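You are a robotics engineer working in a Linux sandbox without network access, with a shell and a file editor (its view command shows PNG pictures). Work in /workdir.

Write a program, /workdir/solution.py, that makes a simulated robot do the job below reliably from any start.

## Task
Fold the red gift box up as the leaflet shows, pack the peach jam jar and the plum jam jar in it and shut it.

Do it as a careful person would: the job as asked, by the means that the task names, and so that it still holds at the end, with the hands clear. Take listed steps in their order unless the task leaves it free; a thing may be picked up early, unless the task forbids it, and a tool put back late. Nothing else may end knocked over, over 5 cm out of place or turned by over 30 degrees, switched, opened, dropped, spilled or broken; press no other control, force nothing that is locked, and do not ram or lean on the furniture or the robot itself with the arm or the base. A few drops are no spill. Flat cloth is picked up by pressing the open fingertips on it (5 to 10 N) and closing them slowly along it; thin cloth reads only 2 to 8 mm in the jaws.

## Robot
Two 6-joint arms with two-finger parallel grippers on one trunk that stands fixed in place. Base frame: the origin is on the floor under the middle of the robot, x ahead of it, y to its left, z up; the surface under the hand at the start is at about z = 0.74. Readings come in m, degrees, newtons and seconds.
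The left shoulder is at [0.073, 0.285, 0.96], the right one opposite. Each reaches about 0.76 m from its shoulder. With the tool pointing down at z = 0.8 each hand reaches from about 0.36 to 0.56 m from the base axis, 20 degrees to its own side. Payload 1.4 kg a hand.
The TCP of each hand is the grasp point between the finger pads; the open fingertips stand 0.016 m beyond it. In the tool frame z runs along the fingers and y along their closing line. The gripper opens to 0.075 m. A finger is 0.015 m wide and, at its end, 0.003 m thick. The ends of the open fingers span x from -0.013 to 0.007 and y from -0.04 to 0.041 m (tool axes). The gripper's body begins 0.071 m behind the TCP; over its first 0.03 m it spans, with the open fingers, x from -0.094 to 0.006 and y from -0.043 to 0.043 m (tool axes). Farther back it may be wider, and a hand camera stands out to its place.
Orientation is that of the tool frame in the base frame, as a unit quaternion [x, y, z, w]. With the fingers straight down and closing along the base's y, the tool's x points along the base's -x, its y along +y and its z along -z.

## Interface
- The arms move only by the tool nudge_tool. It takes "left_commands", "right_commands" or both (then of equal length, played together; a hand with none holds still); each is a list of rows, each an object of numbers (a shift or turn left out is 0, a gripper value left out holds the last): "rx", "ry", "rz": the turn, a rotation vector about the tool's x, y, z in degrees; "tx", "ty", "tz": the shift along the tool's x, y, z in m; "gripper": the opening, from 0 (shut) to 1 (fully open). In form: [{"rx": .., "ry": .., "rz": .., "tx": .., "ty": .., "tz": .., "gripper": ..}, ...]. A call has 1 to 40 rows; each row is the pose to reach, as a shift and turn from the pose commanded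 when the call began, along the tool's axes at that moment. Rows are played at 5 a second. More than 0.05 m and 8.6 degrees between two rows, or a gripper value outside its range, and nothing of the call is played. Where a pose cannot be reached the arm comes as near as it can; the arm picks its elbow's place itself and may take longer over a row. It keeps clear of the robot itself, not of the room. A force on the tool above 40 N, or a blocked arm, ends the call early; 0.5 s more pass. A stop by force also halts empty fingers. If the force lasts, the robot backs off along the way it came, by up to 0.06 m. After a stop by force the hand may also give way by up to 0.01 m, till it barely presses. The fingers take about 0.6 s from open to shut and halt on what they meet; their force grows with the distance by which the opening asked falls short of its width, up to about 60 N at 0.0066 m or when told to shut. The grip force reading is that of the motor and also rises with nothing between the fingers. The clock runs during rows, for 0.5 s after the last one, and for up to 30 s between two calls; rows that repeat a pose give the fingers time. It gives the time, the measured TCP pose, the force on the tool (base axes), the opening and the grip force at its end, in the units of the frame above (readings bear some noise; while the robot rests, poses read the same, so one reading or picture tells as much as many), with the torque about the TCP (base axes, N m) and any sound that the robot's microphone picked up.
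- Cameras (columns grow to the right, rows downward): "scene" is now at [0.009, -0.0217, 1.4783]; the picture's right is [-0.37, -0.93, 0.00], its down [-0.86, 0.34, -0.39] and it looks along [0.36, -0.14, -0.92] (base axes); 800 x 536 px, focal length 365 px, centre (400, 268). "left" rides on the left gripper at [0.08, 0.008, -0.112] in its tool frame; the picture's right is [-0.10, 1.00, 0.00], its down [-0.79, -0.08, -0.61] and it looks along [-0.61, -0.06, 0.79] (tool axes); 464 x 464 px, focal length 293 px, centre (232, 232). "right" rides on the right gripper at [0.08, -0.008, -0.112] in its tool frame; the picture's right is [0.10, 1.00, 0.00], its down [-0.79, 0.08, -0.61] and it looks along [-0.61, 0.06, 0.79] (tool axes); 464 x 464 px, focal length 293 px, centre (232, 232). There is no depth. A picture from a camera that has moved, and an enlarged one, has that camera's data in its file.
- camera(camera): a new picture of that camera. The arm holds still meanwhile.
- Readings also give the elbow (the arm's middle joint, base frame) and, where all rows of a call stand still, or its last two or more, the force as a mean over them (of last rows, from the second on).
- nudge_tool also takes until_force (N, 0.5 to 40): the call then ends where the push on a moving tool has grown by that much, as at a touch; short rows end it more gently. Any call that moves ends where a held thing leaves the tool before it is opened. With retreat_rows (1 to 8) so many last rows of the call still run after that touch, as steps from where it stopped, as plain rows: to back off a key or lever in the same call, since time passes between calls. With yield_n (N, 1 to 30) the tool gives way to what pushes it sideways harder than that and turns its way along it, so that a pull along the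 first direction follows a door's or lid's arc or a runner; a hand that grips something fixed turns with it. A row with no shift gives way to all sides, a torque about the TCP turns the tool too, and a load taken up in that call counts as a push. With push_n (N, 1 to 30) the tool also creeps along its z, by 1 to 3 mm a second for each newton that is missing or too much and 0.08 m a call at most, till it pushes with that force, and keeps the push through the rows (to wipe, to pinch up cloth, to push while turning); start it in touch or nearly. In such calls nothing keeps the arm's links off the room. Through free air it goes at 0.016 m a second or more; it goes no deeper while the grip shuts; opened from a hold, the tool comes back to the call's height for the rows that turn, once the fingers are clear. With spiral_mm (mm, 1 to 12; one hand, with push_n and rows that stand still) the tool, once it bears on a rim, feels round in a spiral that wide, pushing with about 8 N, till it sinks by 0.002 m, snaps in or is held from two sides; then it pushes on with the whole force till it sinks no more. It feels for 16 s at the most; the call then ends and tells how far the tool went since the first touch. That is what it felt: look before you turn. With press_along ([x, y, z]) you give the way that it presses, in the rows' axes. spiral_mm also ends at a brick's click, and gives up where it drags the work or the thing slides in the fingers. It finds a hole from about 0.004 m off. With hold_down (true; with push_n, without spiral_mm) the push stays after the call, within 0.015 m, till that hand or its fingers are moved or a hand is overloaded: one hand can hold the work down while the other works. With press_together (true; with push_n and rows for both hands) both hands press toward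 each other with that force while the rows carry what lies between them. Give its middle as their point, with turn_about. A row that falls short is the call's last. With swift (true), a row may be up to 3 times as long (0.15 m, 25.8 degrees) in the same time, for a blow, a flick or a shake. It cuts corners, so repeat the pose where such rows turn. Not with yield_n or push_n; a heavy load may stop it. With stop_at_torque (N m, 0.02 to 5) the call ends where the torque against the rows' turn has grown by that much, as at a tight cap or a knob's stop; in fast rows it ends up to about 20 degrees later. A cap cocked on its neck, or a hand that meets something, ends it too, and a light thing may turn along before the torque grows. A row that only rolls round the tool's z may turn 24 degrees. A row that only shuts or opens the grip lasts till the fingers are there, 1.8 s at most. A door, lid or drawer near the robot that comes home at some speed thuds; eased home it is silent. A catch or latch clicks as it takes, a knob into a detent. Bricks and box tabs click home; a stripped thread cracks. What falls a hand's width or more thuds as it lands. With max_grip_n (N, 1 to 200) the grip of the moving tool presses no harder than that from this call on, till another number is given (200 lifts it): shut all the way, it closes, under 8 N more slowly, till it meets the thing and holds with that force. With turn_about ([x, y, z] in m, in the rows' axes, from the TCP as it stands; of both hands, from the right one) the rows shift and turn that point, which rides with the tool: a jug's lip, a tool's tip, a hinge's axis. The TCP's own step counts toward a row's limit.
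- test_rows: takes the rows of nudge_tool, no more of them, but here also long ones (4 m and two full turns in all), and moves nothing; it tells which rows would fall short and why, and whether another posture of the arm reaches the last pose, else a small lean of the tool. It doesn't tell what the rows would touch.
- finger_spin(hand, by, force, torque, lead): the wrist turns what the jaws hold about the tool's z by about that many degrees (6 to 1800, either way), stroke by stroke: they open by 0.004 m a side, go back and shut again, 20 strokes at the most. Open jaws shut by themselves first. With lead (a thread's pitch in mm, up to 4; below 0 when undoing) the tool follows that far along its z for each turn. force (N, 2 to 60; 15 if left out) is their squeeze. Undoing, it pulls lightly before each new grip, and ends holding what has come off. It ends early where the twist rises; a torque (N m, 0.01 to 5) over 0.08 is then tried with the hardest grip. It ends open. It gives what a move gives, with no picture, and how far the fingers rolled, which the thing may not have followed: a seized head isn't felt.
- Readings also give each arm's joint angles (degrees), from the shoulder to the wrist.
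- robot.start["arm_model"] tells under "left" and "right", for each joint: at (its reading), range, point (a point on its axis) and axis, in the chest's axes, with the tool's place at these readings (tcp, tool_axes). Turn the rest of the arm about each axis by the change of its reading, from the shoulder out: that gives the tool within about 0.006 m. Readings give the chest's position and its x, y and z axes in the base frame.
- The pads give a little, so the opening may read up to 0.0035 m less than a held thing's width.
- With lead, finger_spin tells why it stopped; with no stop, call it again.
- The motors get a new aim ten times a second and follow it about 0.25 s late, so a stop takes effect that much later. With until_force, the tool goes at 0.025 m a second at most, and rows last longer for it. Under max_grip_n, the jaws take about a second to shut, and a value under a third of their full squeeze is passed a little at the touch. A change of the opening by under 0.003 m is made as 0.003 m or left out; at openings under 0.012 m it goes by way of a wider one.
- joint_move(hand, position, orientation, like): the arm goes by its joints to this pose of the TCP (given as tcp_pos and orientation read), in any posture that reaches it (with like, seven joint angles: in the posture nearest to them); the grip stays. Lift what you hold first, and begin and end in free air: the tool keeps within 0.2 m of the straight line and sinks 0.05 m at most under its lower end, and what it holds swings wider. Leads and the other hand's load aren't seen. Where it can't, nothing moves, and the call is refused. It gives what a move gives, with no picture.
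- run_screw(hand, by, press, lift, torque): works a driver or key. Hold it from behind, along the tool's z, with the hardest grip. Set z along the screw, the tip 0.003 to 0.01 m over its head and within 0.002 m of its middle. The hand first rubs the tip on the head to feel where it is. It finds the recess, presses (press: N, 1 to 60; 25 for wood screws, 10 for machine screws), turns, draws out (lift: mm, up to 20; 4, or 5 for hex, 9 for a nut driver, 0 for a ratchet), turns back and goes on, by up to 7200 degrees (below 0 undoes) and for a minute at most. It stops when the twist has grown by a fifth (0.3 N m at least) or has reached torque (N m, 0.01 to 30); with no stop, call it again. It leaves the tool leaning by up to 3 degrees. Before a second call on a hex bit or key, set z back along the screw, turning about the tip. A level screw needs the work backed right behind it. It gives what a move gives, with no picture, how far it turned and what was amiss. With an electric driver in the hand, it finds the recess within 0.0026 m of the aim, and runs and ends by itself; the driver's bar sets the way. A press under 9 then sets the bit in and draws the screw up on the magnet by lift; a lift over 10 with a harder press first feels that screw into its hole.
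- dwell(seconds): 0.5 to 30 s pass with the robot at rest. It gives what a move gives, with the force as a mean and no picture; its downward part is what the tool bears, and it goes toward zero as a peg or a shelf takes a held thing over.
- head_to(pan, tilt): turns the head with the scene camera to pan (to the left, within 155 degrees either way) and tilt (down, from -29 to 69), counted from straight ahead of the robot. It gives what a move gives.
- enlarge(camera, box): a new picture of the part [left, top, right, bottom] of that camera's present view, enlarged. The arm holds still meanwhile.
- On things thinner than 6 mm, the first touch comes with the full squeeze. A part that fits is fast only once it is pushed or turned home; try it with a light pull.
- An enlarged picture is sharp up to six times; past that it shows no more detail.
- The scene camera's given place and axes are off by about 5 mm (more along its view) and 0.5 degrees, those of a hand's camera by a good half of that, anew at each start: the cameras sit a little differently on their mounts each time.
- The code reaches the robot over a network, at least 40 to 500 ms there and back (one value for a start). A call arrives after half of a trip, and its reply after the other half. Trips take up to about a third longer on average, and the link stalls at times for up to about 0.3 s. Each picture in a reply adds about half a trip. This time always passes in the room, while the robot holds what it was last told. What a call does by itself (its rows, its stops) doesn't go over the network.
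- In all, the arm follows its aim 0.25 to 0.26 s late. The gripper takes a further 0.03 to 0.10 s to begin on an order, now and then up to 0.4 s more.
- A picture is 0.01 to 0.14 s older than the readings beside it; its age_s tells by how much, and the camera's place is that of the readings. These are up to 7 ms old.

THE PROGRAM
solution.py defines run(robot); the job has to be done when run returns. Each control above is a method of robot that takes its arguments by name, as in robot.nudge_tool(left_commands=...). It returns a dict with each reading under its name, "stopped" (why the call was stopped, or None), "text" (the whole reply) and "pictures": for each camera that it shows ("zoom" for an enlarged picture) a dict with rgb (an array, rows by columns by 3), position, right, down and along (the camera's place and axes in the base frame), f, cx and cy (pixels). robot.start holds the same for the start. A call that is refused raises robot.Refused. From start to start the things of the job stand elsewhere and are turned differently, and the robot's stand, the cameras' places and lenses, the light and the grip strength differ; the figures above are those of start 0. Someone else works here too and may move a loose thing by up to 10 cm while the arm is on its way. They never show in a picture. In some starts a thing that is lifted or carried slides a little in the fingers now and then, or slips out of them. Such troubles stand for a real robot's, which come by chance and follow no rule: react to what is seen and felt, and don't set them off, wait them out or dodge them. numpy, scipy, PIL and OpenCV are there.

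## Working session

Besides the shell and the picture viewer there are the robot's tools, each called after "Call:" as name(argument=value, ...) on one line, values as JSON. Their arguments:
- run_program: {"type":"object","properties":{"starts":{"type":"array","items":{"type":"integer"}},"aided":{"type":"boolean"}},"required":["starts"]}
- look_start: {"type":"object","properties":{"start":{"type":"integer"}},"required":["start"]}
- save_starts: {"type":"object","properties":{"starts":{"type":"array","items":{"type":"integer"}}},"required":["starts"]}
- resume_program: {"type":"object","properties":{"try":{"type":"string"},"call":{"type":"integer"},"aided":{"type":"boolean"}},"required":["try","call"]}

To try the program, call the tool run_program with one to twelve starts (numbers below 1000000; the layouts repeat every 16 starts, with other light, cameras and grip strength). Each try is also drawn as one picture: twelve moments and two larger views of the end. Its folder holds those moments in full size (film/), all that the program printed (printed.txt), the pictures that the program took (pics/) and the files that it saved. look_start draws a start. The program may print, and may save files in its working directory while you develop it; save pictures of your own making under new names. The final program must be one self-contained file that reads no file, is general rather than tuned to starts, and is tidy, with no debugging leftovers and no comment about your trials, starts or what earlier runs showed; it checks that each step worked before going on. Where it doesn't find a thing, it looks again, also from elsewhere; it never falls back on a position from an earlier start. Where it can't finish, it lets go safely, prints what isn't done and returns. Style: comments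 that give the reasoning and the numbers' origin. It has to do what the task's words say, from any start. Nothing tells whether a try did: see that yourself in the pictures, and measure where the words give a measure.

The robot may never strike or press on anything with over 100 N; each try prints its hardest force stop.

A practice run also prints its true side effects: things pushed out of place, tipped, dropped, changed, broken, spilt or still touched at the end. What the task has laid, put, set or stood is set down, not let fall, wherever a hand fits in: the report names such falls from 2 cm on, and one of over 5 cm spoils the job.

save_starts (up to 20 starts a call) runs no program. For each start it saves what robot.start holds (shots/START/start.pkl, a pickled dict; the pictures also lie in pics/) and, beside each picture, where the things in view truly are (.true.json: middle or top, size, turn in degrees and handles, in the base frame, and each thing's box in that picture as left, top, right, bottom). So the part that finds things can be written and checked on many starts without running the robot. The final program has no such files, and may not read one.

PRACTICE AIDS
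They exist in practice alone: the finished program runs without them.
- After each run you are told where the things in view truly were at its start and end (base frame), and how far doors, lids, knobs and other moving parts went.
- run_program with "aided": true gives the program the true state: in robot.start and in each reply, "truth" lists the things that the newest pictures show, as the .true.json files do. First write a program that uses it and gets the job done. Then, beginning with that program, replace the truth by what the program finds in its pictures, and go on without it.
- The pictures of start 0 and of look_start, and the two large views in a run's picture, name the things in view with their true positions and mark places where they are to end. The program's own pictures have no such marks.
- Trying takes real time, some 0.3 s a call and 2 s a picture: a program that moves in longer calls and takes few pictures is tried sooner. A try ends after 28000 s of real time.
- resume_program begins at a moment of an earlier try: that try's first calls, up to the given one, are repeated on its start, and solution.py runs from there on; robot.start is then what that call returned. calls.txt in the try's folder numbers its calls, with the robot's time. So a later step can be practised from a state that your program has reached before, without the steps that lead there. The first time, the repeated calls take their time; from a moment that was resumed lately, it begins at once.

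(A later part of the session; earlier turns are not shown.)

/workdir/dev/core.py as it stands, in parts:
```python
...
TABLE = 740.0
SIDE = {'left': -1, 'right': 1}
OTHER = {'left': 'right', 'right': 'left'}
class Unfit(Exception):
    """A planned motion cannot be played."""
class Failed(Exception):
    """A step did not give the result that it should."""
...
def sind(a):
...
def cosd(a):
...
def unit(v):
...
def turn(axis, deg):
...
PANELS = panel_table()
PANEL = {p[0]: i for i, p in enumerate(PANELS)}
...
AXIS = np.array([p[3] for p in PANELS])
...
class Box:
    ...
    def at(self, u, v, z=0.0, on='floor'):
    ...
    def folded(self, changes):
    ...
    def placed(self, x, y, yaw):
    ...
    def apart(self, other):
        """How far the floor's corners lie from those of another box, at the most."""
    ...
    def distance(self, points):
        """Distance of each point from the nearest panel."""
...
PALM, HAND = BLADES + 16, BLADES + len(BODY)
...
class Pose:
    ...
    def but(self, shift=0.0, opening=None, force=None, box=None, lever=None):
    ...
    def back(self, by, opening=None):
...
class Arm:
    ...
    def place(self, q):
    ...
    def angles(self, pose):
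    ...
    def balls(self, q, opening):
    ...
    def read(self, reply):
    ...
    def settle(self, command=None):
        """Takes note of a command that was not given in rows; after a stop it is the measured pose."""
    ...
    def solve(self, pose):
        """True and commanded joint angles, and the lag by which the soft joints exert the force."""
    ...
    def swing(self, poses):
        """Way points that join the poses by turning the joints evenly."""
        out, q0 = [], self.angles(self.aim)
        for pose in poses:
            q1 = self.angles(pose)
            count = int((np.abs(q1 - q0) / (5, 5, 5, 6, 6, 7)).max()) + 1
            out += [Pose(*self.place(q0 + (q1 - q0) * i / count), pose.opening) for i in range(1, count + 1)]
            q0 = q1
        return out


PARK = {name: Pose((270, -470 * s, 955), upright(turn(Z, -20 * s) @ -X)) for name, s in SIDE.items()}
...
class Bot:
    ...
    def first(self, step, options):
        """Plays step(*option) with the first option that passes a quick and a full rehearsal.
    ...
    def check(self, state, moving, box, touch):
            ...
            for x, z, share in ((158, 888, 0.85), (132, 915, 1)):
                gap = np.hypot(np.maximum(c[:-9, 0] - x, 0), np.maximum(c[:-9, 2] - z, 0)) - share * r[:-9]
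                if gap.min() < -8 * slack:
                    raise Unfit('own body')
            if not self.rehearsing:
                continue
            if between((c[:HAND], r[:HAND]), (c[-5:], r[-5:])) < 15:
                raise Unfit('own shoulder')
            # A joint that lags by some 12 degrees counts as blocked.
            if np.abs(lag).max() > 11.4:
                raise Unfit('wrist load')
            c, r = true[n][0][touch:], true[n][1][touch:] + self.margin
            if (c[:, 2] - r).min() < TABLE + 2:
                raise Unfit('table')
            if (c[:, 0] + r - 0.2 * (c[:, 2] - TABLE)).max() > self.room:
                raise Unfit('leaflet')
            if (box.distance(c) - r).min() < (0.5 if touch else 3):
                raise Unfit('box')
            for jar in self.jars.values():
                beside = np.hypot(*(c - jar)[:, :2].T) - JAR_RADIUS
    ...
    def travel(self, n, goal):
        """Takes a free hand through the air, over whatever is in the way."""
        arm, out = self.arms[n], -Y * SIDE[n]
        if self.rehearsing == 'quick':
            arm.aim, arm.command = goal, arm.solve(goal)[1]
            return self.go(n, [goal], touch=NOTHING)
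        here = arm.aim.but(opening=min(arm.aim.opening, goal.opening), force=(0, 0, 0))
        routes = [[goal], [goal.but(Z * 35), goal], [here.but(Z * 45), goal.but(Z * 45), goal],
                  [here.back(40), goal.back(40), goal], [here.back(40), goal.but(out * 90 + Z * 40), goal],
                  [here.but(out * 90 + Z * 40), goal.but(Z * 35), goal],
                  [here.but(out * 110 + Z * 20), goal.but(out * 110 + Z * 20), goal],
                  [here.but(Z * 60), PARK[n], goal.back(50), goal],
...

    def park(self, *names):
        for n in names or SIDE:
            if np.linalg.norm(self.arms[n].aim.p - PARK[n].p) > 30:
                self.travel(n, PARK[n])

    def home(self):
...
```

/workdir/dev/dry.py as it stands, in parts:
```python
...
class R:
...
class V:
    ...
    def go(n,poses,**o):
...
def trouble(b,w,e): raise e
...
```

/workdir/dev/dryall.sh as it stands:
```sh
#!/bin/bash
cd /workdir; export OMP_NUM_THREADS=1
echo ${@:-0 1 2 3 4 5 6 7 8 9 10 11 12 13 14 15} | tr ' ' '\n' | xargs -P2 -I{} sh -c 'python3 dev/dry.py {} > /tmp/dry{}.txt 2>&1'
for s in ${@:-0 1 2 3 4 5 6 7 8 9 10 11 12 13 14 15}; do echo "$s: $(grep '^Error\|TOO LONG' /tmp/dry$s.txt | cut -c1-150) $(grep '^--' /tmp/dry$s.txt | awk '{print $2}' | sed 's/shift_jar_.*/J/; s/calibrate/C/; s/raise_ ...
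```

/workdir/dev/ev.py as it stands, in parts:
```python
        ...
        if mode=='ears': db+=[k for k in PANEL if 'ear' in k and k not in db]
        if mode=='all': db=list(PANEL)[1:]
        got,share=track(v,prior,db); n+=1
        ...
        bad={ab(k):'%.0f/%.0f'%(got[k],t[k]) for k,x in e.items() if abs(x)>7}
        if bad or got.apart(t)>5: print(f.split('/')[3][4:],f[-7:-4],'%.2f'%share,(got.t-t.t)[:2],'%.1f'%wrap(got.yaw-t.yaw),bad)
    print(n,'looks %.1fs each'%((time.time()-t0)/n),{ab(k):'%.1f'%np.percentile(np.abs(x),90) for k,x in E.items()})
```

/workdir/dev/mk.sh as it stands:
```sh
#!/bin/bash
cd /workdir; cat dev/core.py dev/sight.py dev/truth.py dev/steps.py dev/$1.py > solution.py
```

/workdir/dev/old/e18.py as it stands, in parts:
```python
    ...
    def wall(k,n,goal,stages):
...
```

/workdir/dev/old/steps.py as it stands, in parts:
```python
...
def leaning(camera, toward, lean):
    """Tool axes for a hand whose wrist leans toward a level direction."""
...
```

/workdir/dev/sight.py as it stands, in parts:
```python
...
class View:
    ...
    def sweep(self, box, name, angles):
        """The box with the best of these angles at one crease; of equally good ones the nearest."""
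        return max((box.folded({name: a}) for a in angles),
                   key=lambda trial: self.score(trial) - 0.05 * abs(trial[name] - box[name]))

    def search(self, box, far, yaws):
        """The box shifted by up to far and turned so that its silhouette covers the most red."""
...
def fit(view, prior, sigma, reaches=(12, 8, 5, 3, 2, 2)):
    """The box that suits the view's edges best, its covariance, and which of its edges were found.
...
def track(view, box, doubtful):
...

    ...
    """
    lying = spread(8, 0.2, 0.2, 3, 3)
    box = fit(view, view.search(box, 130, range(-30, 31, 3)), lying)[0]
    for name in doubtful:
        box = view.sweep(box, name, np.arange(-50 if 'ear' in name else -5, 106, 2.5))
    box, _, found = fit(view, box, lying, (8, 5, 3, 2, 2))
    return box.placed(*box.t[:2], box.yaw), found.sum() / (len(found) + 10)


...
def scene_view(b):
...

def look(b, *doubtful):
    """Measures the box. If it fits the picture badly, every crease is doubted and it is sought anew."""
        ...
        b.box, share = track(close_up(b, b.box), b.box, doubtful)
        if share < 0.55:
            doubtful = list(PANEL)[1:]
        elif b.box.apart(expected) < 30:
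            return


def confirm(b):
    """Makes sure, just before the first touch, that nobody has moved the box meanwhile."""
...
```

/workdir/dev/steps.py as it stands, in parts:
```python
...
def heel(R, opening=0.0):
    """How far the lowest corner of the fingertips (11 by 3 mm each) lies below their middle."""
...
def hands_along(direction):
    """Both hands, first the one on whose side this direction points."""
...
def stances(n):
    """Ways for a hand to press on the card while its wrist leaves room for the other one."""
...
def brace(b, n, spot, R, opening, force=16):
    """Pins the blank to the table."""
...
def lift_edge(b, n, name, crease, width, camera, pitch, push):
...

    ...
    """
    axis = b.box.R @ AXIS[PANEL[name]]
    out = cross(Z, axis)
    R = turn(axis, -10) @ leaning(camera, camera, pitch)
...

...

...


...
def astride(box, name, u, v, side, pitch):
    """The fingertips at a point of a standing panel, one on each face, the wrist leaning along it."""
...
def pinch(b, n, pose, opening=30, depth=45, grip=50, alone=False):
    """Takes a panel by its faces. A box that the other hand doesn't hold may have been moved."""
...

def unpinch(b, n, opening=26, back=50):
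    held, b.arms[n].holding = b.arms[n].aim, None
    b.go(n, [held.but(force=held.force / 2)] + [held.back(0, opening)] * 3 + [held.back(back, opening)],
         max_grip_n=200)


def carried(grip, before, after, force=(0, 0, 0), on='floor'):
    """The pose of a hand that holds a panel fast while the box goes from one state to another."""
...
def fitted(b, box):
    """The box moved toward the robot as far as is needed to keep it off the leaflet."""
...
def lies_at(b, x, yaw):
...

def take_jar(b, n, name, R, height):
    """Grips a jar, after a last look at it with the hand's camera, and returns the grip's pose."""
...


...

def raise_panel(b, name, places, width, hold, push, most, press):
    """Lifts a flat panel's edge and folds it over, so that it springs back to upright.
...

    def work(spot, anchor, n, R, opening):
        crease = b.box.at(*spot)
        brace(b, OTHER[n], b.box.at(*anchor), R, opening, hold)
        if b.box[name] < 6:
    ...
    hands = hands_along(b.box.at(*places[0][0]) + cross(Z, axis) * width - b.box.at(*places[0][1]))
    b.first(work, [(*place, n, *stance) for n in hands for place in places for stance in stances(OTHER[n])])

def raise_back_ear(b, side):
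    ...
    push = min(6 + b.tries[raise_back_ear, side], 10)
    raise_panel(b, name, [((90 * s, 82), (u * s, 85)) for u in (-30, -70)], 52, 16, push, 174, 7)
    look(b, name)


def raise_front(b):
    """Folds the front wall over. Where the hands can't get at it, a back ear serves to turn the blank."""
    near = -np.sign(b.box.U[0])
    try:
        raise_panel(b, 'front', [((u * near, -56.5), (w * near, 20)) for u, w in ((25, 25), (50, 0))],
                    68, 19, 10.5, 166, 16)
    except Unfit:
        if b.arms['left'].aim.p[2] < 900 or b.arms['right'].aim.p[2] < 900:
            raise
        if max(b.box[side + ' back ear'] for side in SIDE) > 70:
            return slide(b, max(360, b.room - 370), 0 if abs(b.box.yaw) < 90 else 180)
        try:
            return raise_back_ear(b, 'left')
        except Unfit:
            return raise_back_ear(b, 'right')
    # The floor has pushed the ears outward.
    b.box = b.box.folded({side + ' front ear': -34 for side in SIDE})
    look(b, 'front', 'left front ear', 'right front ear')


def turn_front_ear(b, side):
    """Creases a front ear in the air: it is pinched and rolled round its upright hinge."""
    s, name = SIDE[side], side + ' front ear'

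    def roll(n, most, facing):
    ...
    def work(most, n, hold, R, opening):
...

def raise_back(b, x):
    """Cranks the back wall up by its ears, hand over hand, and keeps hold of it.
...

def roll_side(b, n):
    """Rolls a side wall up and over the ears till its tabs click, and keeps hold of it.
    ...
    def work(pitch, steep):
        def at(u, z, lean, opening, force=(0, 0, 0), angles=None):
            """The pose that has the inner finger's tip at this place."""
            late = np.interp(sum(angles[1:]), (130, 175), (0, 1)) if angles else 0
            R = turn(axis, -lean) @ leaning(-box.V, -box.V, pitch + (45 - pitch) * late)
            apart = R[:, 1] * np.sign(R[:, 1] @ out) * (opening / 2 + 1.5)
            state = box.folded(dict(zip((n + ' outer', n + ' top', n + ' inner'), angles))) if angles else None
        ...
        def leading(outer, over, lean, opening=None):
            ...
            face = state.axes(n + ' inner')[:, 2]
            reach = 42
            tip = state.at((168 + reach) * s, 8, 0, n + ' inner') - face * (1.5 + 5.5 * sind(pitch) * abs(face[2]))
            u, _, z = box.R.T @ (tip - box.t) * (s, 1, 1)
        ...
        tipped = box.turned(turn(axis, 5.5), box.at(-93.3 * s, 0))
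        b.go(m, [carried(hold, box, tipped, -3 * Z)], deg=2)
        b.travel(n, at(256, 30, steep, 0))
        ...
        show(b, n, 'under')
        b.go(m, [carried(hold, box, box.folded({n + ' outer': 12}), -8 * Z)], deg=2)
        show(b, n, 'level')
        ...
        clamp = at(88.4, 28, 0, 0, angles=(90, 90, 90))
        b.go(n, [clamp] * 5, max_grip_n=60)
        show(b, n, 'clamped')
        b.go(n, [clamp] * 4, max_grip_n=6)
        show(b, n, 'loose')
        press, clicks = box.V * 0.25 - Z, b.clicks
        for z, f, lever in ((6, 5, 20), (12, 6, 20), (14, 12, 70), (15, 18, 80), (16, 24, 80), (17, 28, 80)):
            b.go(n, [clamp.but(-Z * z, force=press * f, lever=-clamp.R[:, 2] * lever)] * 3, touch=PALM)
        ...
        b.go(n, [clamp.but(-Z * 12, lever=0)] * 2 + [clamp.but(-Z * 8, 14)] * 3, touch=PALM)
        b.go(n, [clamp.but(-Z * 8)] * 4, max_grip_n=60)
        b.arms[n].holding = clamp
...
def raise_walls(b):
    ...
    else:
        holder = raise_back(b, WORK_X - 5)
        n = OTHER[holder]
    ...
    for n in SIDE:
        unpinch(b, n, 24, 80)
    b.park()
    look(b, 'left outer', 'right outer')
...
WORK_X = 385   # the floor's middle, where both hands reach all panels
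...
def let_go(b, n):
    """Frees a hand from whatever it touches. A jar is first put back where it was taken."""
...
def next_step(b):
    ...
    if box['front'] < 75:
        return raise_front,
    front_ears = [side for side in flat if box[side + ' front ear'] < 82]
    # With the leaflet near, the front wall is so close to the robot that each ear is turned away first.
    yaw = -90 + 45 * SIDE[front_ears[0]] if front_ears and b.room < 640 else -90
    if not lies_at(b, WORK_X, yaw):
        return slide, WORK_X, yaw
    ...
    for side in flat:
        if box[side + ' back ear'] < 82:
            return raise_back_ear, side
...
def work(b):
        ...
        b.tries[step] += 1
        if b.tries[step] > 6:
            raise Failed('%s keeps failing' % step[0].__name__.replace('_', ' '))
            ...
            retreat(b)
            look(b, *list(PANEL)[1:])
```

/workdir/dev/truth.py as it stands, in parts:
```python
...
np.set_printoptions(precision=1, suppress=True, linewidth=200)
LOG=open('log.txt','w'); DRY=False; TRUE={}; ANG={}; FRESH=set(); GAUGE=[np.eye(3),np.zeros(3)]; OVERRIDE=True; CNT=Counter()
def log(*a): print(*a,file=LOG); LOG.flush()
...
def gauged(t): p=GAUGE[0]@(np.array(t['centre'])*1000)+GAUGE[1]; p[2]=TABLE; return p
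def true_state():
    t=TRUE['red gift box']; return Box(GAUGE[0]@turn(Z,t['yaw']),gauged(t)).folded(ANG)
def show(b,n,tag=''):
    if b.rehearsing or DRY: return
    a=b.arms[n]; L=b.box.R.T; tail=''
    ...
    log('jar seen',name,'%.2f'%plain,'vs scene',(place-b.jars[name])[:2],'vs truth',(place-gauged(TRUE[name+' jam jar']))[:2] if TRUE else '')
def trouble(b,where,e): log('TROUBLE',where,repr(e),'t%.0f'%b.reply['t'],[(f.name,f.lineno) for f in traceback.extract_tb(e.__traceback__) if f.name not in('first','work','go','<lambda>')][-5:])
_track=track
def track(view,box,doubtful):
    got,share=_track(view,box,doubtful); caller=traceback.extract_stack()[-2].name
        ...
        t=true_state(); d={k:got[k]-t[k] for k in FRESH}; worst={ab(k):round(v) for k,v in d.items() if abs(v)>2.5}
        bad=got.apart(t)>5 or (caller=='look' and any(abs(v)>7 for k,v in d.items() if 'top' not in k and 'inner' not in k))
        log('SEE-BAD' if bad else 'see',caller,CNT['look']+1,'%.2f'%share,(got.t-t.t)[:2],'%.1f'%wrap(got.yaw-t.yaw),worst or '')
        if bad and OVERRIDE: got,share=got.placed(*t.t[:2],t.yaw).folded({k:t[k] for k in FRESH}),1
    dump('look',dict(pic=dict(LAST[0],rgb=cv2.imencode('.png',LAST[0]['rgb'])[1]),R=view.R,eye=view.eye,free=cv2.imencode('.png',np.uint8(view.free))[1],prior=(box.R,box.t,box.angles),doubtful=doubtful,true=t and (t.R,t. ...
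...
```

```bash
cd /workdir; python3 - <<'EOF'
p='dev/core.py'; s=open(p).read()
s=s.replace('''            # A joint that lags by some 12 degrees counts as blocked.
            if np.abs(lag).max() > 11.4:
                raise Unfit('wrist load')
''','''            # An arm counts as blocked where a joint lags by 12 degrees or the hand by 20.
            if np.abs(lag).max() > 11.4 or np.hypot(lag[1:4].sum(), lag[4]) > 18.3:
                raise Unfit('load')
''')
s=s.replace('''        here = arm.aim.but(opening=min(arm.aim.opening, goal.opening), force=(0, 0, 0))
        routes = [[goal], [goal.but(Z * 35), goal], [here.but(Z * 45), goal.but(Z * 45), goal],
''','''        here = arm.aim.but(force=(0, 0, 0))
        routes = [[goal], [goal.but(Z * 35), goal], [here.but(Z * 45), goal], [here.but(Z * 45), goal.but(Z * 45), goal],
''')
s=s.replace('''        out, q0 = [], self.angles(self.aim)
        for pose in poses:
            q1 = self.angles(pose)
            count = int((np.abs(q1 - q0) / (5, 5, 5, 6, 6, 7)).max()) + 1
            out += [Pose(*self.place(q0 + (q1 - q0) * i / count), pose.opening) for i in range(1, count + 1)]
            q0 = q1
        return out''','''        out, q0, w0 = [], self.angles(self.aim), self.aim.opening
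        for pose in poses:
            q1, w1 = self.angles(pose), pose.opening
            count = int((np.abs(q1 - q0) / (5, 5, 5, 6, 6, 7)).max()) + 1
            out += [Pose(*self.place(q0 + (q1 - q0) * i / count), w0 if 2 * i < count else w1)
                    for i in range(1, count + 1)]
            q0, w0 = q1, w1
        return out''')
open(p,'w').write(s)

p='dev/steps.py'; s=open(p).read()
a=s.index("def raise_back(b, x):"); z=s.index("def roll_side(b, n):")
s=s[:a]+'''def raise_back(b):
    """Cranks the back wall up by its ears, hand over hand, and keeps hold of it.

    The wall cannot be folded over like the front one, since the lid hangs on it, so it would not
    stay up. A hand turns with its ear, up to a pitch of 50 degrees. The wall is left 2 degrees
    short of upright, so that the wings clear the side walls as these are rolled in.
    """

    def stage(n, pitch, holder):
        box, name = b.box, n + ' back ear'
        grip = astride(box.folded({name: 91}), name, 122 * SIDE[n], 96.5, SIDE[n], pitch)
        tipped, start = box['floor'], box['back'] - box['floor']
        most = min(start + 50 - max(pitch, 0), 88)
        pinch(b, n, grip, 34, alone=not holder)
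        if holder:
            b.go(n, [grip.but(force=-3 * Z)])
            unpinch(b, holder)
            b.park(holder)
        # The push keeps the floor down; while the grip is behind the crease, a harder one would twist it loose.
        states = {a: box.folded({'floor': max(tipped - a, 0), 'back': max(a, tipped)}) for a in np.linspace(start, most, 12)}
        b.go(n, [carried(grip, box, state, -Z * np.interp(a, (20, 60), (4, 6)), 'back') for a, state in states.items()])
        show(b, n, 'cranked %.0f' % most)
        goal = fitted(b, b.box.placed(WORK_X - 5, box.t[1], box.yaw))
        if goal.apart(box) > 10:
            push = unit(goal.t - box.t) * 1.5 - Z * 3
            b.go(n, [carried(grip, box, b.box, push, 'back'), carried(grip, box, goal, push, 'back'),
                     carried(grip, box, goal, -5 * Z, 'back')], step=10)
            show(b, n, 'shifted')

    n, holder = 'right', None
    for _ in range(6):
        try:
            b.first(stage, [(n, pitch, holder) for pitch in range(int(max(-16, b.box['back'] - 44)), 40, 4)])
            n, holder = OTHER[n], n
        except Failed as error:
            if b.arms[n].holding or not holder:
                raise
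            trouble(b, 'stage', error)
            let_go(b, n)
            b.park(n)
        look(b, 'back')
        if b.box['back'] > 83:
            return holder
    raise Failed('the back wall would not come up')


'''+s[z:]
s=s.replace("holder = raise_back(b, WORK_X - 5)","holder = raise_back(b)")
s=s.replace('''def unpinch(b, n, opening=26, back=50):
    held, b.arms[n].holding = b.arms[n].aim, None
    b.go(n, [held.but(force=held.force / 2)] + [held.back(0, opening)] * 3 + [held.back(back, opening)],
         max_grip_n=200)''','''def unpinch(b, n, opening=26, back=50, up=0):
    held, b.arms[n].holding = b.arms[n].aim, None
    b.go(n, [held.but(force=held.force / 2)] + [held.back(0, opening)] * 3 + [held.back(back, opening).but(Z * up)],
         max_grip_n=200)''')
s=s.replace("        unpinch(b, n, 24, 80)\n","        unpinch(b, n, 26, 60, 35)\n")
s=s.replace('''    def work(spot, anchor, n, R, opening):
        crease = b.box.at(*spot)
        brace(b, OTHER[n], b.box.at(*anchor), R, opening, hold)''','''    def work(spot, anchor, n, R, opening, hold):
        crease = b.box.at(*spot, 0, parent)
        brace(b, OTHER[n], b.box.at(*anchor, 0, parent), R, opening, hold)''')
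s=s.replace('''    axis = b.box.R @ AXIS[PANEL[name]]
    postures = [(s * axis, pitch)''','''    axis, parent = b.box.R @ AXIS[PANEL[name]], PANELS[PANEL[name]][1]
    postures = [(s * axis, pitch)''')
s=s.replace('''    b.first(work, [(*place, n, *stance) for n in hands for place in places for stance in stances(OTHER[n])])''',
'''    b.first(work, [(*place, n, *stance, hold) for hold in holds for n in hands for place in places
                   for stance in stances(OTHER[n])])''')
s=s.replace("def raise_panel(b, name, places, width, hold, push, most, press):","def raise_panel(b, name, places, width, holds, push, most, press):")
s=s.replace("52, 16, push, 174, 7)","52, (16, 13), push, 174, 7)").replace("68, 19, 10.5, 166, 16)","68, (19,), 10.5, 166, 16)")
s=s.replace("(17, 28, 80)","(17, 26, 80)")
open(p,'w').write(s)
EOF
cat > /tmp/clear.py <<'EOF'
# clearance of the roll path against the wing etc.
import re,sys,os
src=open('/workdir/dev/dry.py').read().split("t0=time.time()\ntry")[0]
sys.argv=['x','10']; exec(src)
Bot,Box,Pose=G['Bot'],G['Box'],G['Pose']; globals().update({k:v for k,v in G.items() if not k.startswith('__') and k not in('R','N','src','st')})
def setup(x,y,yaw,back,n,second):
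    b=Bot(G['Counted'](R())); b.room=600; b.jars={}
    b.box=Box(turn(Z,yaw),(x,y,TABLE)).folded({'front':84,'back':back,**{s+e:90 for s in SIDE for e in(' front ear',' back ear')}})
    m=OTHER[n]; s=SIDE[m]
    if second:
        b.box=b.box.folded({m+' outer':90,m+' top':81,m+' inner':99,'front':88}); hold=astride(b.box,m+' outer',120*s,30,s,45)
    else: hold=astride(b.box,m+' back ear',122*s,96.5,s,44)
    for k,p in((m,hold),(n,PARK[n])): a=b.arms[k]; a.settle(a.solve(p)[1]); a.aim=p; a.p,a.R=p.p,p.R
    return b
if __name__=='__main__':
  for x in (370,385,400):
    for pitch in (26,30,34,38):
      out=[]
      for steep in (40,32):
        b=setup(x,0,-90,90,'right',False); b.rehearsing='full'; worst=[99,'']; old=Bot.check
        def chk(b,state,moving,box,touch):
            if touch and 'right' in moving:
                c,r=b.arms['right'].balls(state['right'][1],state['right'][0].opening); d=(box.distance(c)-r)[touch:]
                if d.min()<worst[0]: worst[:]=d.min(),'b%d %s'%(d.argmin()+touch,[round(box['right '+k]) for k in('outer','top','inner')])
            try: old(b,state,moving,box,touch)
            except Unfit as e:
                if str(e)!='box' or not touch: raise Unfit('%s %s %s'%(e,[round(box['right '+k]) for k in('outer','top','inner')],state['right'][2].round()))
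        Bot.check=chk; first=b.first
        b.first=lambda step,o:first(step,[(pitch,steep)] if 'roll' in step.__qualname__ else o)
        try: roll_side(b,'right'); out.append('ok')
        except Unfit as e: out.append(str(e))
        Bot.check=old; out.append('%.0f %s |'%tuple(worst))
      print(x,pitch,*out)
EOF
dev/mk.sh all; OMP_NUM_THREADS=1 python3 /tmp/clear.py 2>&1 | tail -20
```

```text
370 26 ok -2 b46 [90, 90, 40] | ok -2 b46 [90, 90, 40] |
370 30 ok 2 b35 [90, 90, 90] | ok 2 b35 [90, 90, 90] |
370 34 ok 2 b35 [90, 90, 90] | ok 2 b35 [90, 90, 90] |
370 38 ok 2 b35 [90, 90, 90] | ok 2 b35 [90, 90, 90] |
385 26 ok -2 b48 [90, 90, 33] | ok -2 b48 [90, 90, 33] |
385 30 ok 2 b35 [90, 90, 90] | ok 2 b35 [90, 90, 90] |
385 34 ok 2 b35 [90, 90, 90] | ok 2 b35 [90, 90, 90] |
385 38 ok 2 b35 [90, 90, 90] | ok 2 b35 [90, 90, 90] |
400 26 ok -2 b48 [90, 90, 10] | ok -2 b48 [90, 90, 10] |
400 30 ok 2 b36 [90, 90, 90] | ok 2 b36 [90, 90, 90] |
400 34 ok 2 b36 [90, 90, 90] | ok 2 b36 [90, 90, 90] |
400 38 ok 2 b36 [90, 90, 90] | ok 2 b36 [90, 90, 90] |
```

```bash
cd /workdir; python3 - <<'EOF'
p='dev/steps.py'; s=open(p).read()
s=s.replace("late = np.interp(sum(angles[1:]), (130, 175), (0, 1)) if angles else 0","late = np.interp(sum(angles), (60, 150), (0, 1)) if angles else 0")
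s=s.replace("""            R = turn(axis, -lean) @ leaning(-box.V, -box.V, pitch + (45 - pitch) * late)
""","""            R = turn(axis, -lean) @ leaning(-box.V, -box.V, pitch + (45 - pitch) * late)
""")
s=s.replace("reach = 42\n","reach = 42\n")
s=s.replace("(1.5 + 5.5 * sind(pitch) * abs(face[2]))","(1.5 + 3 * abs(face[2]))")
s=s.replace("b.go(m, [carried(hold, box, tipped, -3 * Z)], deg=2)","b.go(m, [carried(hold, box, tipped, -3 * Z)], deg=2, touch=PALM)")
s=s.replace("-8 * Z)], deg=2)","-8 * Z)], deg=2, touch=PALM)")
s=s.replace("b.go(n, [clamp] * 5, max_grip_n=60)","b.go(n, [clamp] * 5, max_grip_n=60, touch=PALM)").replace("b.go(n, [clamp] * 4, max_grip_n=6)","b.go(n, [clamp] * 4, max_grip_n=6, touch=PALM)").replace("b.go(n, [clamp.but(-Z * 8)] * 4, max_grip_n=60)","b.go(n, [clamp.but(-Z * 8)] * 4, max_grip_n=60, touch=PALM)")
open(p,'w').write(s)
EOF
dev/mk.sh all; sed -i 's/for x in (370,385,400)/for x in (360,380,400)/; s/(26,30,34,38)/(30,35)/' /tmp/clear.py; OMP_NUM_THREADS=1 python3 /tmp/clear.py 2>&1 | tail -20
```

```text
360 30 ok 5 b53 [90, 90, 90] | ok 5 b53 [90, 90, 90] |
360 35 ok 5 b53 [90, 90, 90] | ok 5 b53 [90, 90, 90] |
380 30 ok 5 b53 [90, 90, 90] | ok 5 b53 [90, 90, 90] |
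380 35 ok 5 b53 [90, 90, 90] | ok 5 b53 [90, 90, 90] |
400 30 ok 5 b53 [90, 90, 90] | ok 5 b53 [90, 90, 90] |
400 35 ok 5 b53 [90, 90, 90] | ok 5 b53 [90, 90, 90] |
```

```bash
cd /workdir; python3 - <<'EOF'
p='dev/sight.py'; s=open(p).read()
s=s.replace('''    box = fit(view, view.search(box, 130, range(-30, 31, 3)), lying)[0]
    for name in doubtful:
        box = view.sweep(box, name, np.arange(-50 if 'ear' in name else -5, 106, 2.5))
''','''    guesses = [box]
    if 'floor' in doubtful:   # with the back wall up by less than 35 degrees the lid outweighs the floor
        guesses += [box.folded({'floor': a * (a < 35), 'back': a}) for a in range(0, 49, 6)]
    box = max((fit(view, view.search(guess, 130, range(-30, 31, 3)), lying)[0] for guess in guesses), key=view.score)
    for name in doubtful:
        if name != 'floor':
            box = view.sweep(box, name, np.arange(-50 if 'ear' in name else -5, 106, 2.5))
''')
s=s.replace('''        if share < 0.55:
            doubtful = list(PANEL)[1:]
        elif b.box.apart(expected) < 30:
            return
''','''        if share < 0.3:
            b.box = scene_view(b).search(expected, 600, range(-180, 180, 6))
        if share < 0.55:
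            doubtful = loose_panels(expected)
        elif b.box.apart(expected) < 30:
            return
''')
s=s.replace('''def look(b, *doubtful):''','''def loose_panels(box):
    """The panels that can still move; the side walls lock the floor, the other walls and the ears."""
    if min(box[side + ' outer'] for side in SIDE) > 80:
        return ['lid', 'tuck', 'left wing', 'right wing', 'left outer', 'right outer']
    return list(PANEL)


def look(b, *doubtful):''')
open(p,'w').write(s)
p='dev/steps.py'; s=open(p).read()
s=s.replace("look(b, *list(PANEL)[1:])","look(b, *loose_panels(b.box))")
s=s.replace('''174, 7)
    look(b, name)''','''174, 7)
    look(b, 'left back ear', 'right back ear')''')
s=s.replace("    if not lies_at(b, WORK_X, yaw):","    if not lies_at(b, WORK_X, yaw) and box['floor'] < 10:")
s=s.replace("if box[side + ' back ear'] < 82:","if box[side + ' back ear'] < 83 - 5 * b.tries[raise_back_ear, side]:")
open(p,'w').write(s)
p='dev/truth.py'; s=open(p).read()
s=s.replace("def trouble(b,where,e): log(","def trouble(b,where,e):\n    if not DRY and where!='retreat': b.robot.enlarge(camera='scene',box=[220,110,580,420]); log('PIC',b.robot.n,angles())\n    log(")
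s=s.replace("""def true_state():
    t=TRUE['red gift box']; return Box(GAUGE[0]@turn(Z,t['yaw']),gauged(t)).folded(ANG)""","""def true_state():
    t=TRUE['red gift box']; box=Box(GAUGE[0]@turn(Z,t['yaw']),gauged(t)).folded(ANG)
    if 8<t.get('tilt',0)<40 and abs(t['tilt']-box['back'])<6: box=box.folded({'floor':t['tilt']}); box=Box(box.R,box.t-(box.at(0,0,1.5)-box.t)*(1,1,0),box.angles)
    return box""")
s=s.replace("if bad and OVERRIDE: got,share=got.placed(*t.t[:2],t.yaw).folded({k:t[k] for k in FRESH}),1","if bad and OVERRIDE: got,share=got.placed(*t.t[:2],t.yaw).folded({k:t[k] for k in [*FRESH,'floor']}),1")
s=s.replace("OVERRIDE=True","OVERRIDE=False")
s=s.replace("any(abs(v)>7 for k,v in d.items()","any(abs(v)>7+5*('ear' in k) for k,v in d.items()")
open(p,'w').write(s)
p='dev/ev.py'; s=open(p).read()
s=s.replace("if mode=='all': db=list(PANEL)[1:]","if mode=='all' or len(db)>10: db=loose_panels(prior)\n        if mode=='tip' and len(db)<10: continue")
s=s.replace("if bad or got.apart(t)>5: print(","if bad or got.apart(t)>5+30*(mode=='tip'): print('%.0f'%got['floor'],")
open(p,'w').write(s)
EOF
dev/mk.sh all; export OMP_NUM_THREADS=1; (python3 dev/ev.py '059_start[34678]' tip > /tmp/e1.txt &  python3 dev/ev.py '059_start1[01]' all > /tmp/e0.txt; wait); cut -c1-150 /tmp/e1.txt | head -40; echo; cut -c1-250 /tmp/e0.txt
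```

```text
15 looks 5.3s each {'RFE': '1.8', 'LFE': '1.3', 'LBE': '0.3', 'RO': '1.6', 'LO': '2.2', 'pos': '3.0'}

0 start10 022 0.91 [ 0.4 -0.6] 0.6 {'LFE': '-1/88'}
0 start11 027 0.93 [2.  0.8] -0.2 {'LBE': '80/90'}
0 start11 030 0.08 [ 80.2 -38.3] -6.2 {'RW': '78/0'}
39 looks 4.5s each {'RO': '2.6', 'RFE': '2.1', 'front': '0.9', 'tuck': '2.7', 'pos': '3.5', 'LO': '2.6', 'LFE': '2.8', 'back': '2.1', 'lid': '5.2', 'RBE': '6.1', 'RW': '10.0', 'LBE': '1.2', 'LW': '3.2'}
```

```bash
cd /workdir; dev/dryall.sh
```

```text
0:  CJFFFSCeSeSbWPPLdone rows 2604 calls 235 sim~ 732.3000000000001 cpu 17
1: Error Unfit('out of reach') ['run', 'main', 'work', 'trouble', 'work', 'raise_front', 'raise_back_ear', 'raise_panel'] 490 CJF rows 291 calls 25 sim~ 80.7 cpu 4
2:  CJJFFFSCeeeebWPPLdone rows 2705 calls 250 sim~ 766.0 cpu 21
3:  CJFFFSCeSeSbWPPLdone rows 2581 calls 234 sim~ 726.8000000000001 cpu 17
4:  CJJFSCeeeebbWPPLdone rows 2605 calls 244 sim~ 740.6 cpu 17
5:  CJJFFFSCeeeebWPPLdone rows 2703 calls 250 sim~ 765.6 cpu 26
6:  CJJFSCeSeSbbWPPLdone rows 2486 calls 234 sim~ 707.8000000000001 cpu 15
7:  CJFSCeeeebbWPPLdone rows 2599 calls 240 sim~ 735.8000000000001 cpu 18
8:  CJJFSSCeeeebbWPPLdone rows 2667 calls 249 sim~ 757.5 cpu 18
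9:  CJJFFFSCeSeSbWPPLdone rows 2604 calls 240 sim~ 736.8000000000001 cpu 17
10:  CJJFSSCeeeebbWPPLdone rows 2683 calls 250 sim~ 761.6 cpu 18
11:  CJJFFFFSCeeeebWPPLdone rows 2750 calls 256 sim~ 780.4 cpu 25
12:  CJJFSCeeeebbWPPLdone rows 2633 calls 243 sim~ 745.3000000000001 cpu 17
13:  CJJFFFFSCeeeebWPPLdone rows 2743 calls 256 sim~ 779.0 cpu 24
14:  CJFSCeeeebbWPPLdone rows 2549 calls 236 sim~ 722.2 cpu 17
15:  CJJFSCeeeebbWPPLdone rows 2593 calls 243 sim~ 737.3000000000001 cpu 16
```

```bash
cd /workdir; sed -i 's/- 0.05 \* abs(trial\[name\] - box\[name\])/- 0.1 * abs(trial[name] - box[name])/' dev/sight.py; dev/mk.sh all; WHY=raise_back_ear python3 dev/dry.py 1 | grep WHY | awk '{$2=""; print}' | cut -c1-190 | sed -E 's/ +/ /g' | awk '{k=$2 $3 $NF $(NF-1) $(NF-2); c[k]++; if(c[k]<3) print}' | head -30;  grep -A3 'raise_front' /tmp/dry1.txt | cut -c1-400
```

```text
WHY load tip [30. 85. 6.] [('work', 1388), ('brace', 1163)] {}
WHY load tip [-122. 82. 3.] tip [30. 85. 6.] [('lift_edge', 1221), ('braced', 1179)] {}
WHY other arm tip [-122. 82. 3.] tip [30. 85. 6.] balls (np.int64(59), np.int64(57)) d=28 [('lift_edge', 1221), ('braced', 1179)] {}
WHY load tip [-122. 82. 4.] tip [30. 85. 6.] [('lift_edge', 1221), ('braced', 1179)] {}
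WHY other arm tip [-129. 82. 25.] balls (np.int64(59), np.int64(57)) d=16 [('lift_edge', 1218), ('travel', 595)] {}
WHY other arm tip [-129. 82. 25.] balls (np.int64(60), np.int64(57)) d=16 [('lift_edge', 1218), ('travel', 595)] {}
WHY other arm tip [-122. 82. 5.] tip [30. 85. 6.] balls (np.int64(59), np.int64(57)) d=36 [('lift_edge', 1221), ('braced', 1179)] {}
WHY load tip [70. 85. 6.] [('work', 1388), ('brace', 1163)] {}
WHY joint limit left [ 56. 57. 67. 53. 99. 162.] tip [-129. 82. 24.] [('lift_edge', 1218), ('travel', 595)] {}
WHY joint limit left [ 57. 67. 46. 72. 101. 165.] tip [-129. 82. 25.] [('lift_edge', 1218), ('travel', 595)] {}
WHY other arm tip [-129. 82. 4.] balls (np.int64(58), np.int64(57)) d=17 [('work', 1390), ('lift_edge', 1219)] {}
Error Unfit('out of reach') ['run', 'main', 'work', 'trouble', 'work', 'raise_front', 'raise_back_ear', 'raise_panel'] 490
survey [0. 0.] 0.0 room 780.0 vs 780
-- calibrate [ 523. -170.] 17 
    no {'calibrate.shoot:out of reach': 94, 'shot:left': 8, 'calibrate.shoot:joint limit': 125, 'shot:right': 8, 'calibrate.shoot:own body': 1}
--
-- raise_front [ 523. -170.] 17 
    no {'raise_panel.work:out of reach': 151, 'raise_panel.work:load': 7, 'raise_panel.work:other arm': 2}

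rows 291 calls 25 sim~ 80.7 cpu 4
```

```bash
cd /workdir; python3 - <<'EOF'
p='dev/steps.py'; s=open(p).read()
s=s.replace('''def take_jar(b, n, name, R, height):''','''def shove(b):
    """Pushes the flat blank toward the middle of the table, both fingertips trailing at one of its edges."""
    box = b.box
    wanted = np.array([WORK_X + 25, 0, TABLE]) - box.t

    def push(edge, ahead, opening, n, pitch):
        R, way = leaning(ahead, ahead, pitch), ahead * min(wanted @ ahead, 200)
        start = Pose(edge - ahead * 5.5 * cosd(pitch) + Z * heel(R), R, opening, Z * -2.5)
        b.travel(n, start.but(Z * 25 - ahead * 10, force=(0, 0, 0)))
        confirm(b)
        b.go(n, [start.but(-ahead * 10)] * 2, step=6)
        end = start.but(way, force=ahead * 2 - Z * 2.5, box=box.placed(*(box.t + way)[:2], box.yaw))
        b.go(n, [start.but(force=end.force), end, end.but(Z * 25 - ahead * 8, force=(0, 0, 0))], step=8)
        show(b, n, 'shoved')
        b.park(n)

    edges = [(box.at(0, -124.4), box.V, 60), (box.at(0, 296.5), -box.V, 60)]
    edges += [(box.at(142 * s, 85), -s * box.U, 26) for s in SIDE.values()]
    b.first(push, [(*edge, n, pitch) for edge in sorted(edges, key=lambda edge: -wanted @ edge[1]) if wanted @ edge[1] > 20
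                   for n in hands_along(edge[0]) for pitch in (8, 20, 0, 32)])
    look(b)


def take_jar(b, n, name, R, height):''')
a=s.index("def raise_front(b):"); z=s.index("def turn_front_ear")
s=s[:a]+'''def raise_front(b):
    near = -np.sign(b.box.U[0])
    raise_panel(b, 'front', [((u * near, -56.5), (w * near, 20)) for u, w in ((25, 25), (50, 0))],
                68, (19,), 10.5, 166, 16)
    # The floor has pushed the ears outward.
    b.box = b.box.folded({side + ' front ear': -34 for side in SIDE})
    look(b, 'front', 'left front ear', 'right front ear')


def begin_folding(b):
    """Raises the front wall. Where the hands can't get at it, the blank is turned by a back ear, or pushed."""
    ways = [(raise_back_ear, side) for side in SIDE]
    if max(b.box[side + ' back ear'] for side in SIDE) > 70:
        ways = [(slide, max(360, b.room - 370), 0 if abs(b.box.yaw) < 90 else 180)]
    for step, *arguments in [(raise_front,), *ways]:
        try:
            return step(b, *arguments)
        except Unfit:
            if not b.parked():
                raise
    shove(b)


'''+s[z:]
s=s.replace("        return raise_front,\n","        return begin_folding,\n")
s=s.replace("if b.tries[step] > 6:","if b.tries[step] > 8:")
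open(p,'w').write(s)
p='dev/core.py'; s=open(p).read()
s=s.replace('''    def park(self, *names):
        for n in names or SIDE:
            if np.linalg.norm(self.arms[n].aim.p - PARK[n].p) > 30:
                self.travel(n, PARK[n])
''','''    def parked(self, *names):
        return all(np.linalg.norm(self.arms[n].aim.p - PARK[n].p) < 40 for n in names or SIDE)

    def park(self, *names):
        for n in names or SIDE:
            if not self.parked(n):
                self.travel(n, PARK[n])
''')
open(p,'w').write(s)
EOF
sed -i 's/s\/raise_front\/F\//s\/begin_folding\/F\//' dev/dryall.sh; dev/mk.sh all; Q=1 python3 dev/dry.py 1 | head -20
```

```text
survey [0. 0.] 0.0 room 780.0 vs 780
-- calibrate [ 523. -170.] 17 
-- shift_jar_peach_left [ 523. -170.] 17 
FIT shift_jar.carry [0, 0] 
-- begin_folding [ 523. -170.] 17 
FIT shove.push [[559.37, -288.96, 740.0], [-0.29, 0.96, 0.0], 60, 'right', 8] 
-- begin_folding [466.  17.] 17 
FIT raise_panel.work [[-25.0, -56.5], [-25.0, 20.0], 'right', [0.0, -0.5, -0.87], 0, 19] 
-- slide [466.  17.] 17 front=89 LFE=-34 RFE=-34
FIT slide.stroke [1, 'front', -45, -100, 'left', 1, 15] 
-- calibrate [385.   0.] -90 front=89 LFE=-34 RFE=-34
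-- turn_front_ear_left [385.   0.] -90 front=89 LFE=-34 RFE=-34
FIT turn_front_ear.work [60, 'left', [60, 90], [0.34, 0.41, -0.85], 40] 
-- turn_front_ear_left [385.   0.] -90 front=89 LFE=13 RFE=-34
FIT turn_front_ear.work [170, 'left', [60, 90], [-0.18, 0.5, -0.85], 40] 
-- turn_front_ear_right [385.   0.] -90 front=89 LFE=91 RFE=-34
FIT turn_front_ear.work [60, 'right', [-60, 90], [0.34, -0.41, -0.85], 40] 
-- turn_front_ear_right [385.   0.] -90 front=89 LFE=91 RFE=13
FIT turn_front_ear.work [170, 'right', [-60, 90], [-0.18, -0.5, -0.85], 40] 
-- raise_back_ear_left [385.   0.] -90 front=89 LFE=91 RFE=91
```

Call:
run_program(starts=[112,113,114,115,116,118,119,121,124,125,126,127], aided=true)

```text
start 112: the program ran to its end; ended at 768 s after 332 calls; force stops 0; side effects: none; picture: runs/060_start112/film.png
truly, at the start (base frame, m): red gift box middle [0.279, -0.14, 0.741], turned -121.0 degrees; peach jam jar middle [0.415, 0.109, 0.761], turned -147.0 degrees; red gift box inside top [0.283, -0.142, 0.743], turned -121.0 degrees; plum jam jar middle [0.267, -0.421, 0.761], turned 124.0 degrees; red gift box left front ear middle [0.261, 0.004, 0.741], turned to -0.0 degrees (shut 90.0, open 0.0); red gift box left outer wall middle [0.344, -0.03, 0.741], turned to -0.0 degrees (shut 90.0, open 0.0); red gift box left wall top middle [0.363, 0.002, 0.741], turned to 0.0 degrees (shut 90.0, open 0.0); red gift box front wall middle [0.202, -0.094, 0.741], turned to 0.0 degrees (shut 90.0, open 0.0); red gift box left inner wall middle [0.382, 0.033, 0.741], turned to 0.0 degrees (shut 90.0, open 0.0); red gift box left back ear middle [0.415, -0.087, 0.741], turned to 0.0 degrees (shut 90.0, open 0.0); red gift box right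 back ear middle [0.297, -0.285, 0.741], turned to 0.0 degrees (shut 90.0, open 0.0); red gift box right outer wall middle [0.214, -0.25, 0.741], turned to -0.0 degrees (shut 90.0, open 0.0); red gift box right wall top middle [0.195, -0.282, 0.741], turned to 0.0 degrees (shut 90.0, open 0.0); red gift box back wall middle [0.357, -0.186, 0.741], turned to -0.0 degrees (shut 90.0, open 0.0); red gift box right inner wall middle [0.177, -0.314, 0.741], turned to 0.0 degrees (shut 90.0, open 0.0); red gift box right lid wing middle [0.379, -0.324, 0.741], turned to 0.0 degrees (shut 90.0, open 0.0)
truly, at the end (base frame, m): red gift box middle [0.398, 0.005, 0.741], turned -95.0 degrees; peach jam jar middle [0.4, 0.04, 0.764], turned 178.0 degrees; red gift box right wall top middle [0.39, -0.085, 0.81], turned to 89.0 degrees (shut 90.0, open 0.0); red gift box left wall top middle [0.405, 0.094, 0.81], turned to 80.3 degrees (shut 90.0, open 0.0); red gift box left front ear middle [0.373, 0.097, 0.774], turned to 89.5 degrees (shut 90.0, open 0.0); red gift box right front ear middle [0.359, -0.083, 0.774], turned to 89.5 degrees (shut 90.0, open 0.0); red gift box right outer wall middle [0.39, -0.089, 0.776], turned to 89.6 degrees (shut 90.0, open 0.0); red gift box left outer wall middle [0.405, 0.098, 0.776], turned to 89.7 degrees (shut 90.0, open 0.0); red gift box right inner wall middle [0.391, -0.082, 0.776], turned to 90.3 degrees (shut 90.0, open 0.0); red gift box left inner wall middle [0.404, 0.091, 0.777], turned to 99.0 degrees (shut 90.0, open 0.0)
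truly, parts that move: red gift box left front ear turns from 90 (shut) to 0 (open) degrees: -0 at the start, -53.9 to 166.6 on the way, 89.5 at the end; red gift box left outer wall turns from 90 (shut) to 0 (open) degrees: -0 at the start, -0 to 90.4 on the way, 89.7 at the end; red gift box left wall top turns from 90 (shut) to 0 (open) degrees: 0 at the start, 0 to 99.6 on the way, 80.3 at the end; red gift box front wall turns from 90 (shut) to 0 (open) degrees: 0 at the start, 0 to 154.7 on the way, 89.3 at the end; red gift box left inner wall turns from 90 (shut) to 0 (open) degrees: 0 at the start, 0 to 108 on the way, 99 at the end; red gift box left back ear turns from 90 (shut) to 0 (open) degrees: 0 at the start, 0 to 172 on the way, 89.5 at the end; red gift box right back ear turns from 90 (shut) to 0 (open) degrees: 0 at the start, 0 to 172 on the way, 89.5 at the end; red gift box right outer wall turns from 90 (shut) to 0 (open) degrees: -0 at the start, -0 to 90.4 on the way, 89.6 at the end

start 113: the program ran to its end; ended at 272 s after 123 calls; force stops 2, the hardest at 43 N; side effects: none; picture: runs/060_start113/film.png
truly, at the start (base frame, m): red gift box middle [0.523, -0.17, 0.741], turned 17.0 degrees; peach jam jar middle [0.41, 0.271, 0.761], turned -102.0 degrees; red gift box inside top [0.522, -0.166, 0.743], turned 17.0 degrees; plum jam jar middle [0.542, -0.447, 0.761], turned -83.0 degrees; red gift box left lid wing middle [0.368, -0.03, 0.741], turned to 0.0 degrees (shut 90.0, open 0.0); red gift box tuck flap middle [0.446, 0.083, 0.741], turned to -0.0 degrees (shut 90.0, open 0.0); red gift box left back ear middle [0.387, -0.118, 0.741], turned to 0.0 degrees (shut 90.0, open 0.0); red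 gift box lid middle [0.471, 0.002, 0.741], turned to -0.0 degrees (shut 90.0, open 0.0); red gift box back wall middle [0.496, -0.083, 0.741], turned to -0.0 degrees (shut 90.0, open 0.0); red gift box left wall top middle [0.365, -0.218, 0.741], turned to 0.0 degrees (shut 90.0, open 0.0); red gift box left inner wall middle [0.33, -0.229, 0.741], turned to 0.0 degrees (shut 90.0, open 0.0); red gift box left outer wall middle [0.401, -0.207, 0.741], turned to -0.0 degrees (shut 90.0, open 0.0); red gift box right lid wing middle [0.573, 0.033, 0.741], turned to 0.0 degrees (shut 90.0, open 0.0); red gift box left front ear middle [0.439, -0.289, 0.741], turned to -0.0 degrees (shut 90.0, open 0.0); red gift box right back ear middle [0.607, -0.051, 0.741], turned to 0.0 degrees (shut 90.0, open 0.0)
truly, at the end (base frame, m): red gift box middle [0.583, -0.154, 0.742], turned 14.0 degrees; peach jam jar middle [0.365, 0.447, 0.761], turned -102.0 degrees; red gift box inside top [0.582, -0.15, 0.743], turned 14.0 degrees; plum jam jar middle [0.542, -0.447, 0.761], turned -83.0 degrees; red gift box left inner wall middle [0.388, -0.204, 0.742], turned to 0.0 degrees (shut 90.0, open 0.0); red gift box left front ear middle [0.494, -0.269, 0.742], turned to 0.0 degrees (shut 90.0, open 0.0); red gift box left wall top middle [0.423, -0.195, 0.742], turned to 0.0 degrees (shut 90.0, open 0.0); red gift box left outer wall middle [0.459, -0.186, 0.742], turned to 0.0 degrees (shut 90.0, open 0.0)
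truly, parts that move: red gift box left lid wing turns from 90 (shut) to 0 (open) degrees: 0 at the start, 0 to 0.1 on the way, 0.1 at the end; red gift box tuck flap turns from 90 (shut) to 0 (open) degrees: -0 at the start, -0 to -0 on the way, 0 at the end; red gift box left back ear turns from 90 (shut) to 0 (open) degrees: 0 at the start, 0 to 30.3 on the way, 12 at the end; red gift box lid turns from 90 (shut) to 0 (open) degrees: -0 at the start, -0 to -0 on the way, 0 at the end; red gift box back wall turns from 90 (shut) to 0 (open) degrees: -0 at the start, -0 to -0 on the way, -0 at the end; red gift box left wall top turns from 90 (shut) to 0 (open) degrees: 0 at the start, 0 to 0 on the way, 0 at the end; red gift box left inner wall turns from 90 (shut) to 0 (open) degrees: 0 at the start, 0 to 0 on the way, 0 at the end; red gift box left outer wall turns from 90 (shut) to 0 (open) degrees: -0 at the start, -0 to -0 on the way, 0 at the end

start 114: the program ran to its end; ended at 798 s after 292 calls; force stops 0; side effects: jam box right side is still touched; jam box right inner is still touched; picture: runs/060_start114/film.png
truly, at the start (base frame, m): red gift box middle [0.408, -0.059, 0.741], turned -94.0 degrees; peach jam jar middle [0.488, 0.273, 0.761], turned -65.0 degrees; red gift box inside top [0.412, -0.059, 0.743], turned -94.0 degrees; plum jam jar middle [0.243, -0.339, 0.761], turned -74.0 degrees; red gift box left front ear middle [0.326, 0.062, 0.741], turned to -0.0 degrees (shut 90.0, open 0.0); red gift box left wall top middle [0.418, 0.106, 0.741], turned to 0.0 degrees (shut 90.0, open 0.0); red gift box left outer wall middle [0.416, 0.069, 0.741], turned to -0.0 degrees (shut 90.0, open 0.0);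 red gift box left inner wall middle [0.42, 0.143, 0.741], turned to 0.0 degrees (shut 90.0, open 0.0); red gift box right front ear middle [0.312, -0.168, 0.741], turned to -0.0 degrees (shut 90.0, open 0.0); red gift box right wall top middle [0.397, -0.223, 0.741], turned to 0.0 degrees (shut 90.0, open 0.0); red gift box right outer wall middle [0.4, -0.186, 0.741], turned to -0.0 degrees (shut 90.0, open 0.0); red gift box right inner wall middle [0.395, -0.26, 0.741], turned to 0.0 degrees (shut 90.0, open 0.0); red gift box front wall middle [0.318, -0.053, 0.741], turned to 0.0 degrees (shut 90.0, open 0.0); red gift box left back ear middle [0.504, 0.051, 0.741], turned to 0.0 degrees (shut 90.0, open 0.0); red gift box right back ear middle [0.489, -0.179, 0.741], turned to 0.0 degrees (shut 90.0, open 0.0); red gift box back wall middle [0.498, -0.064, 0.741], turned to -0.0 degrees (shut 90.0, open 0.0)
truly, at the end (base frame, m): red gift box middle [0.261, -0.375, 0.941], turned -109.0 degrees; peach jam jar middle [0.33, 0.452, 0.761], turned -64.0 degrees; plum jam jar middle [0.332, -0.448, 0.761], turned -75.0 degrees; red gift box right inner wall middle [0.254, -0.464, 0.971], turned to 112.6 degrees (shut 90.0, open 0.0); red gift box right outer wall middle [0.25, -0.47, 0.969], turned to 90.1 degrees (shut 90.0, open 0.0); red gift box right wall top middle [0.272, -0.474, 0.996], turned to 67.4 degrees (shut 90.0, open 0.0); red gift box right front ear middle [0.226, -0.458, 0.989], turned to 89.6 degrees (shut 90.0, open 0.0); red gift box right lid wing middle [0.345, -0.518, 0.997], turned to -0.9 degrees (shut 90.0, open 0.0); red gift box back wall middle [0.324, -0.397, 0.931], turned to 86.7 degrees (shut 90.0, open 0.0); red gift box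 front wall middle [0.238, -0.366, 1.004], turned to 87.0 degrees (shut 90.0, open 0.0); red gift box lid middle [0.381, -0.417, 0.996], turned to -0.8 degrees (shut 90.0, open 0.0); red gift box left inner wall middle [0.31, -0.301, 0.968], turned to 97.4 degrees (shut 90.0, open 0.0); red gift box left wall top middle [0.331, -0.304, 0.993], turned to 81.9 degrees (shut 90.0, open 0.0); red gift box left outer wall middle [0.312, -0.294, 0.967], turned to 89.6 degrees (shut 90.0, open 0.0); red gift box left front ear middle [0.286, -0.288, 0.987], turned to 89.5 degrees (shut 90.0, open 0.0); red gift box tuck flap middle [0.435, -0.435, 1.059], turned to -0.1 degrees (shut 90.0, open 0.0)
truly, parts that move: red gift box left front ear turns from 90 (shut) to 0 (open) degrees: -0 at the start, -60.8 to 166.6 on the way, 89.5 at the end; red gift box left wall top turns from 90 (shut) to 0 (open) degrees: 0 at the start, 0 to 82.6 on the way, 81.9 at the end; red gift box left outer wall turns from 90 (shut) to 0 (open) degrees: -0 at the start, -0 to 90.4 on the way, 89.6 at the end; red gift box left inner wall turns from 90 (shut) to 0 (open) degrees: 0 at the start, 0 to 111.3 on the way, 97.4 at the end; red gift box right front ear turns from 90 (shut) to 0 (open) degrees: -0 at the start, -60.8 to 165.6 on the way, 89.6 at the end; red gift box right wall top turns from 90 (shut) to 0 (open) degrees: 0 at the start, 0 to 99.2 on the way, 67.4 at the end; red gift box right outer wall turns from 90 (shut) to 0 (open) degrees: -0 at the start, -0 to 90.4 on the way, 90.1 at the end; red gift box right inner wall turns from 90 (shut) to 0 (open) degrees: 0 at the start, 0 to 112.6 on the way, 112.6 at the end

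start 115: the program ran to its end; ended at 576 s after 240 calls; force stops 0; side effects: none; picture: runs/060_start115/film.png
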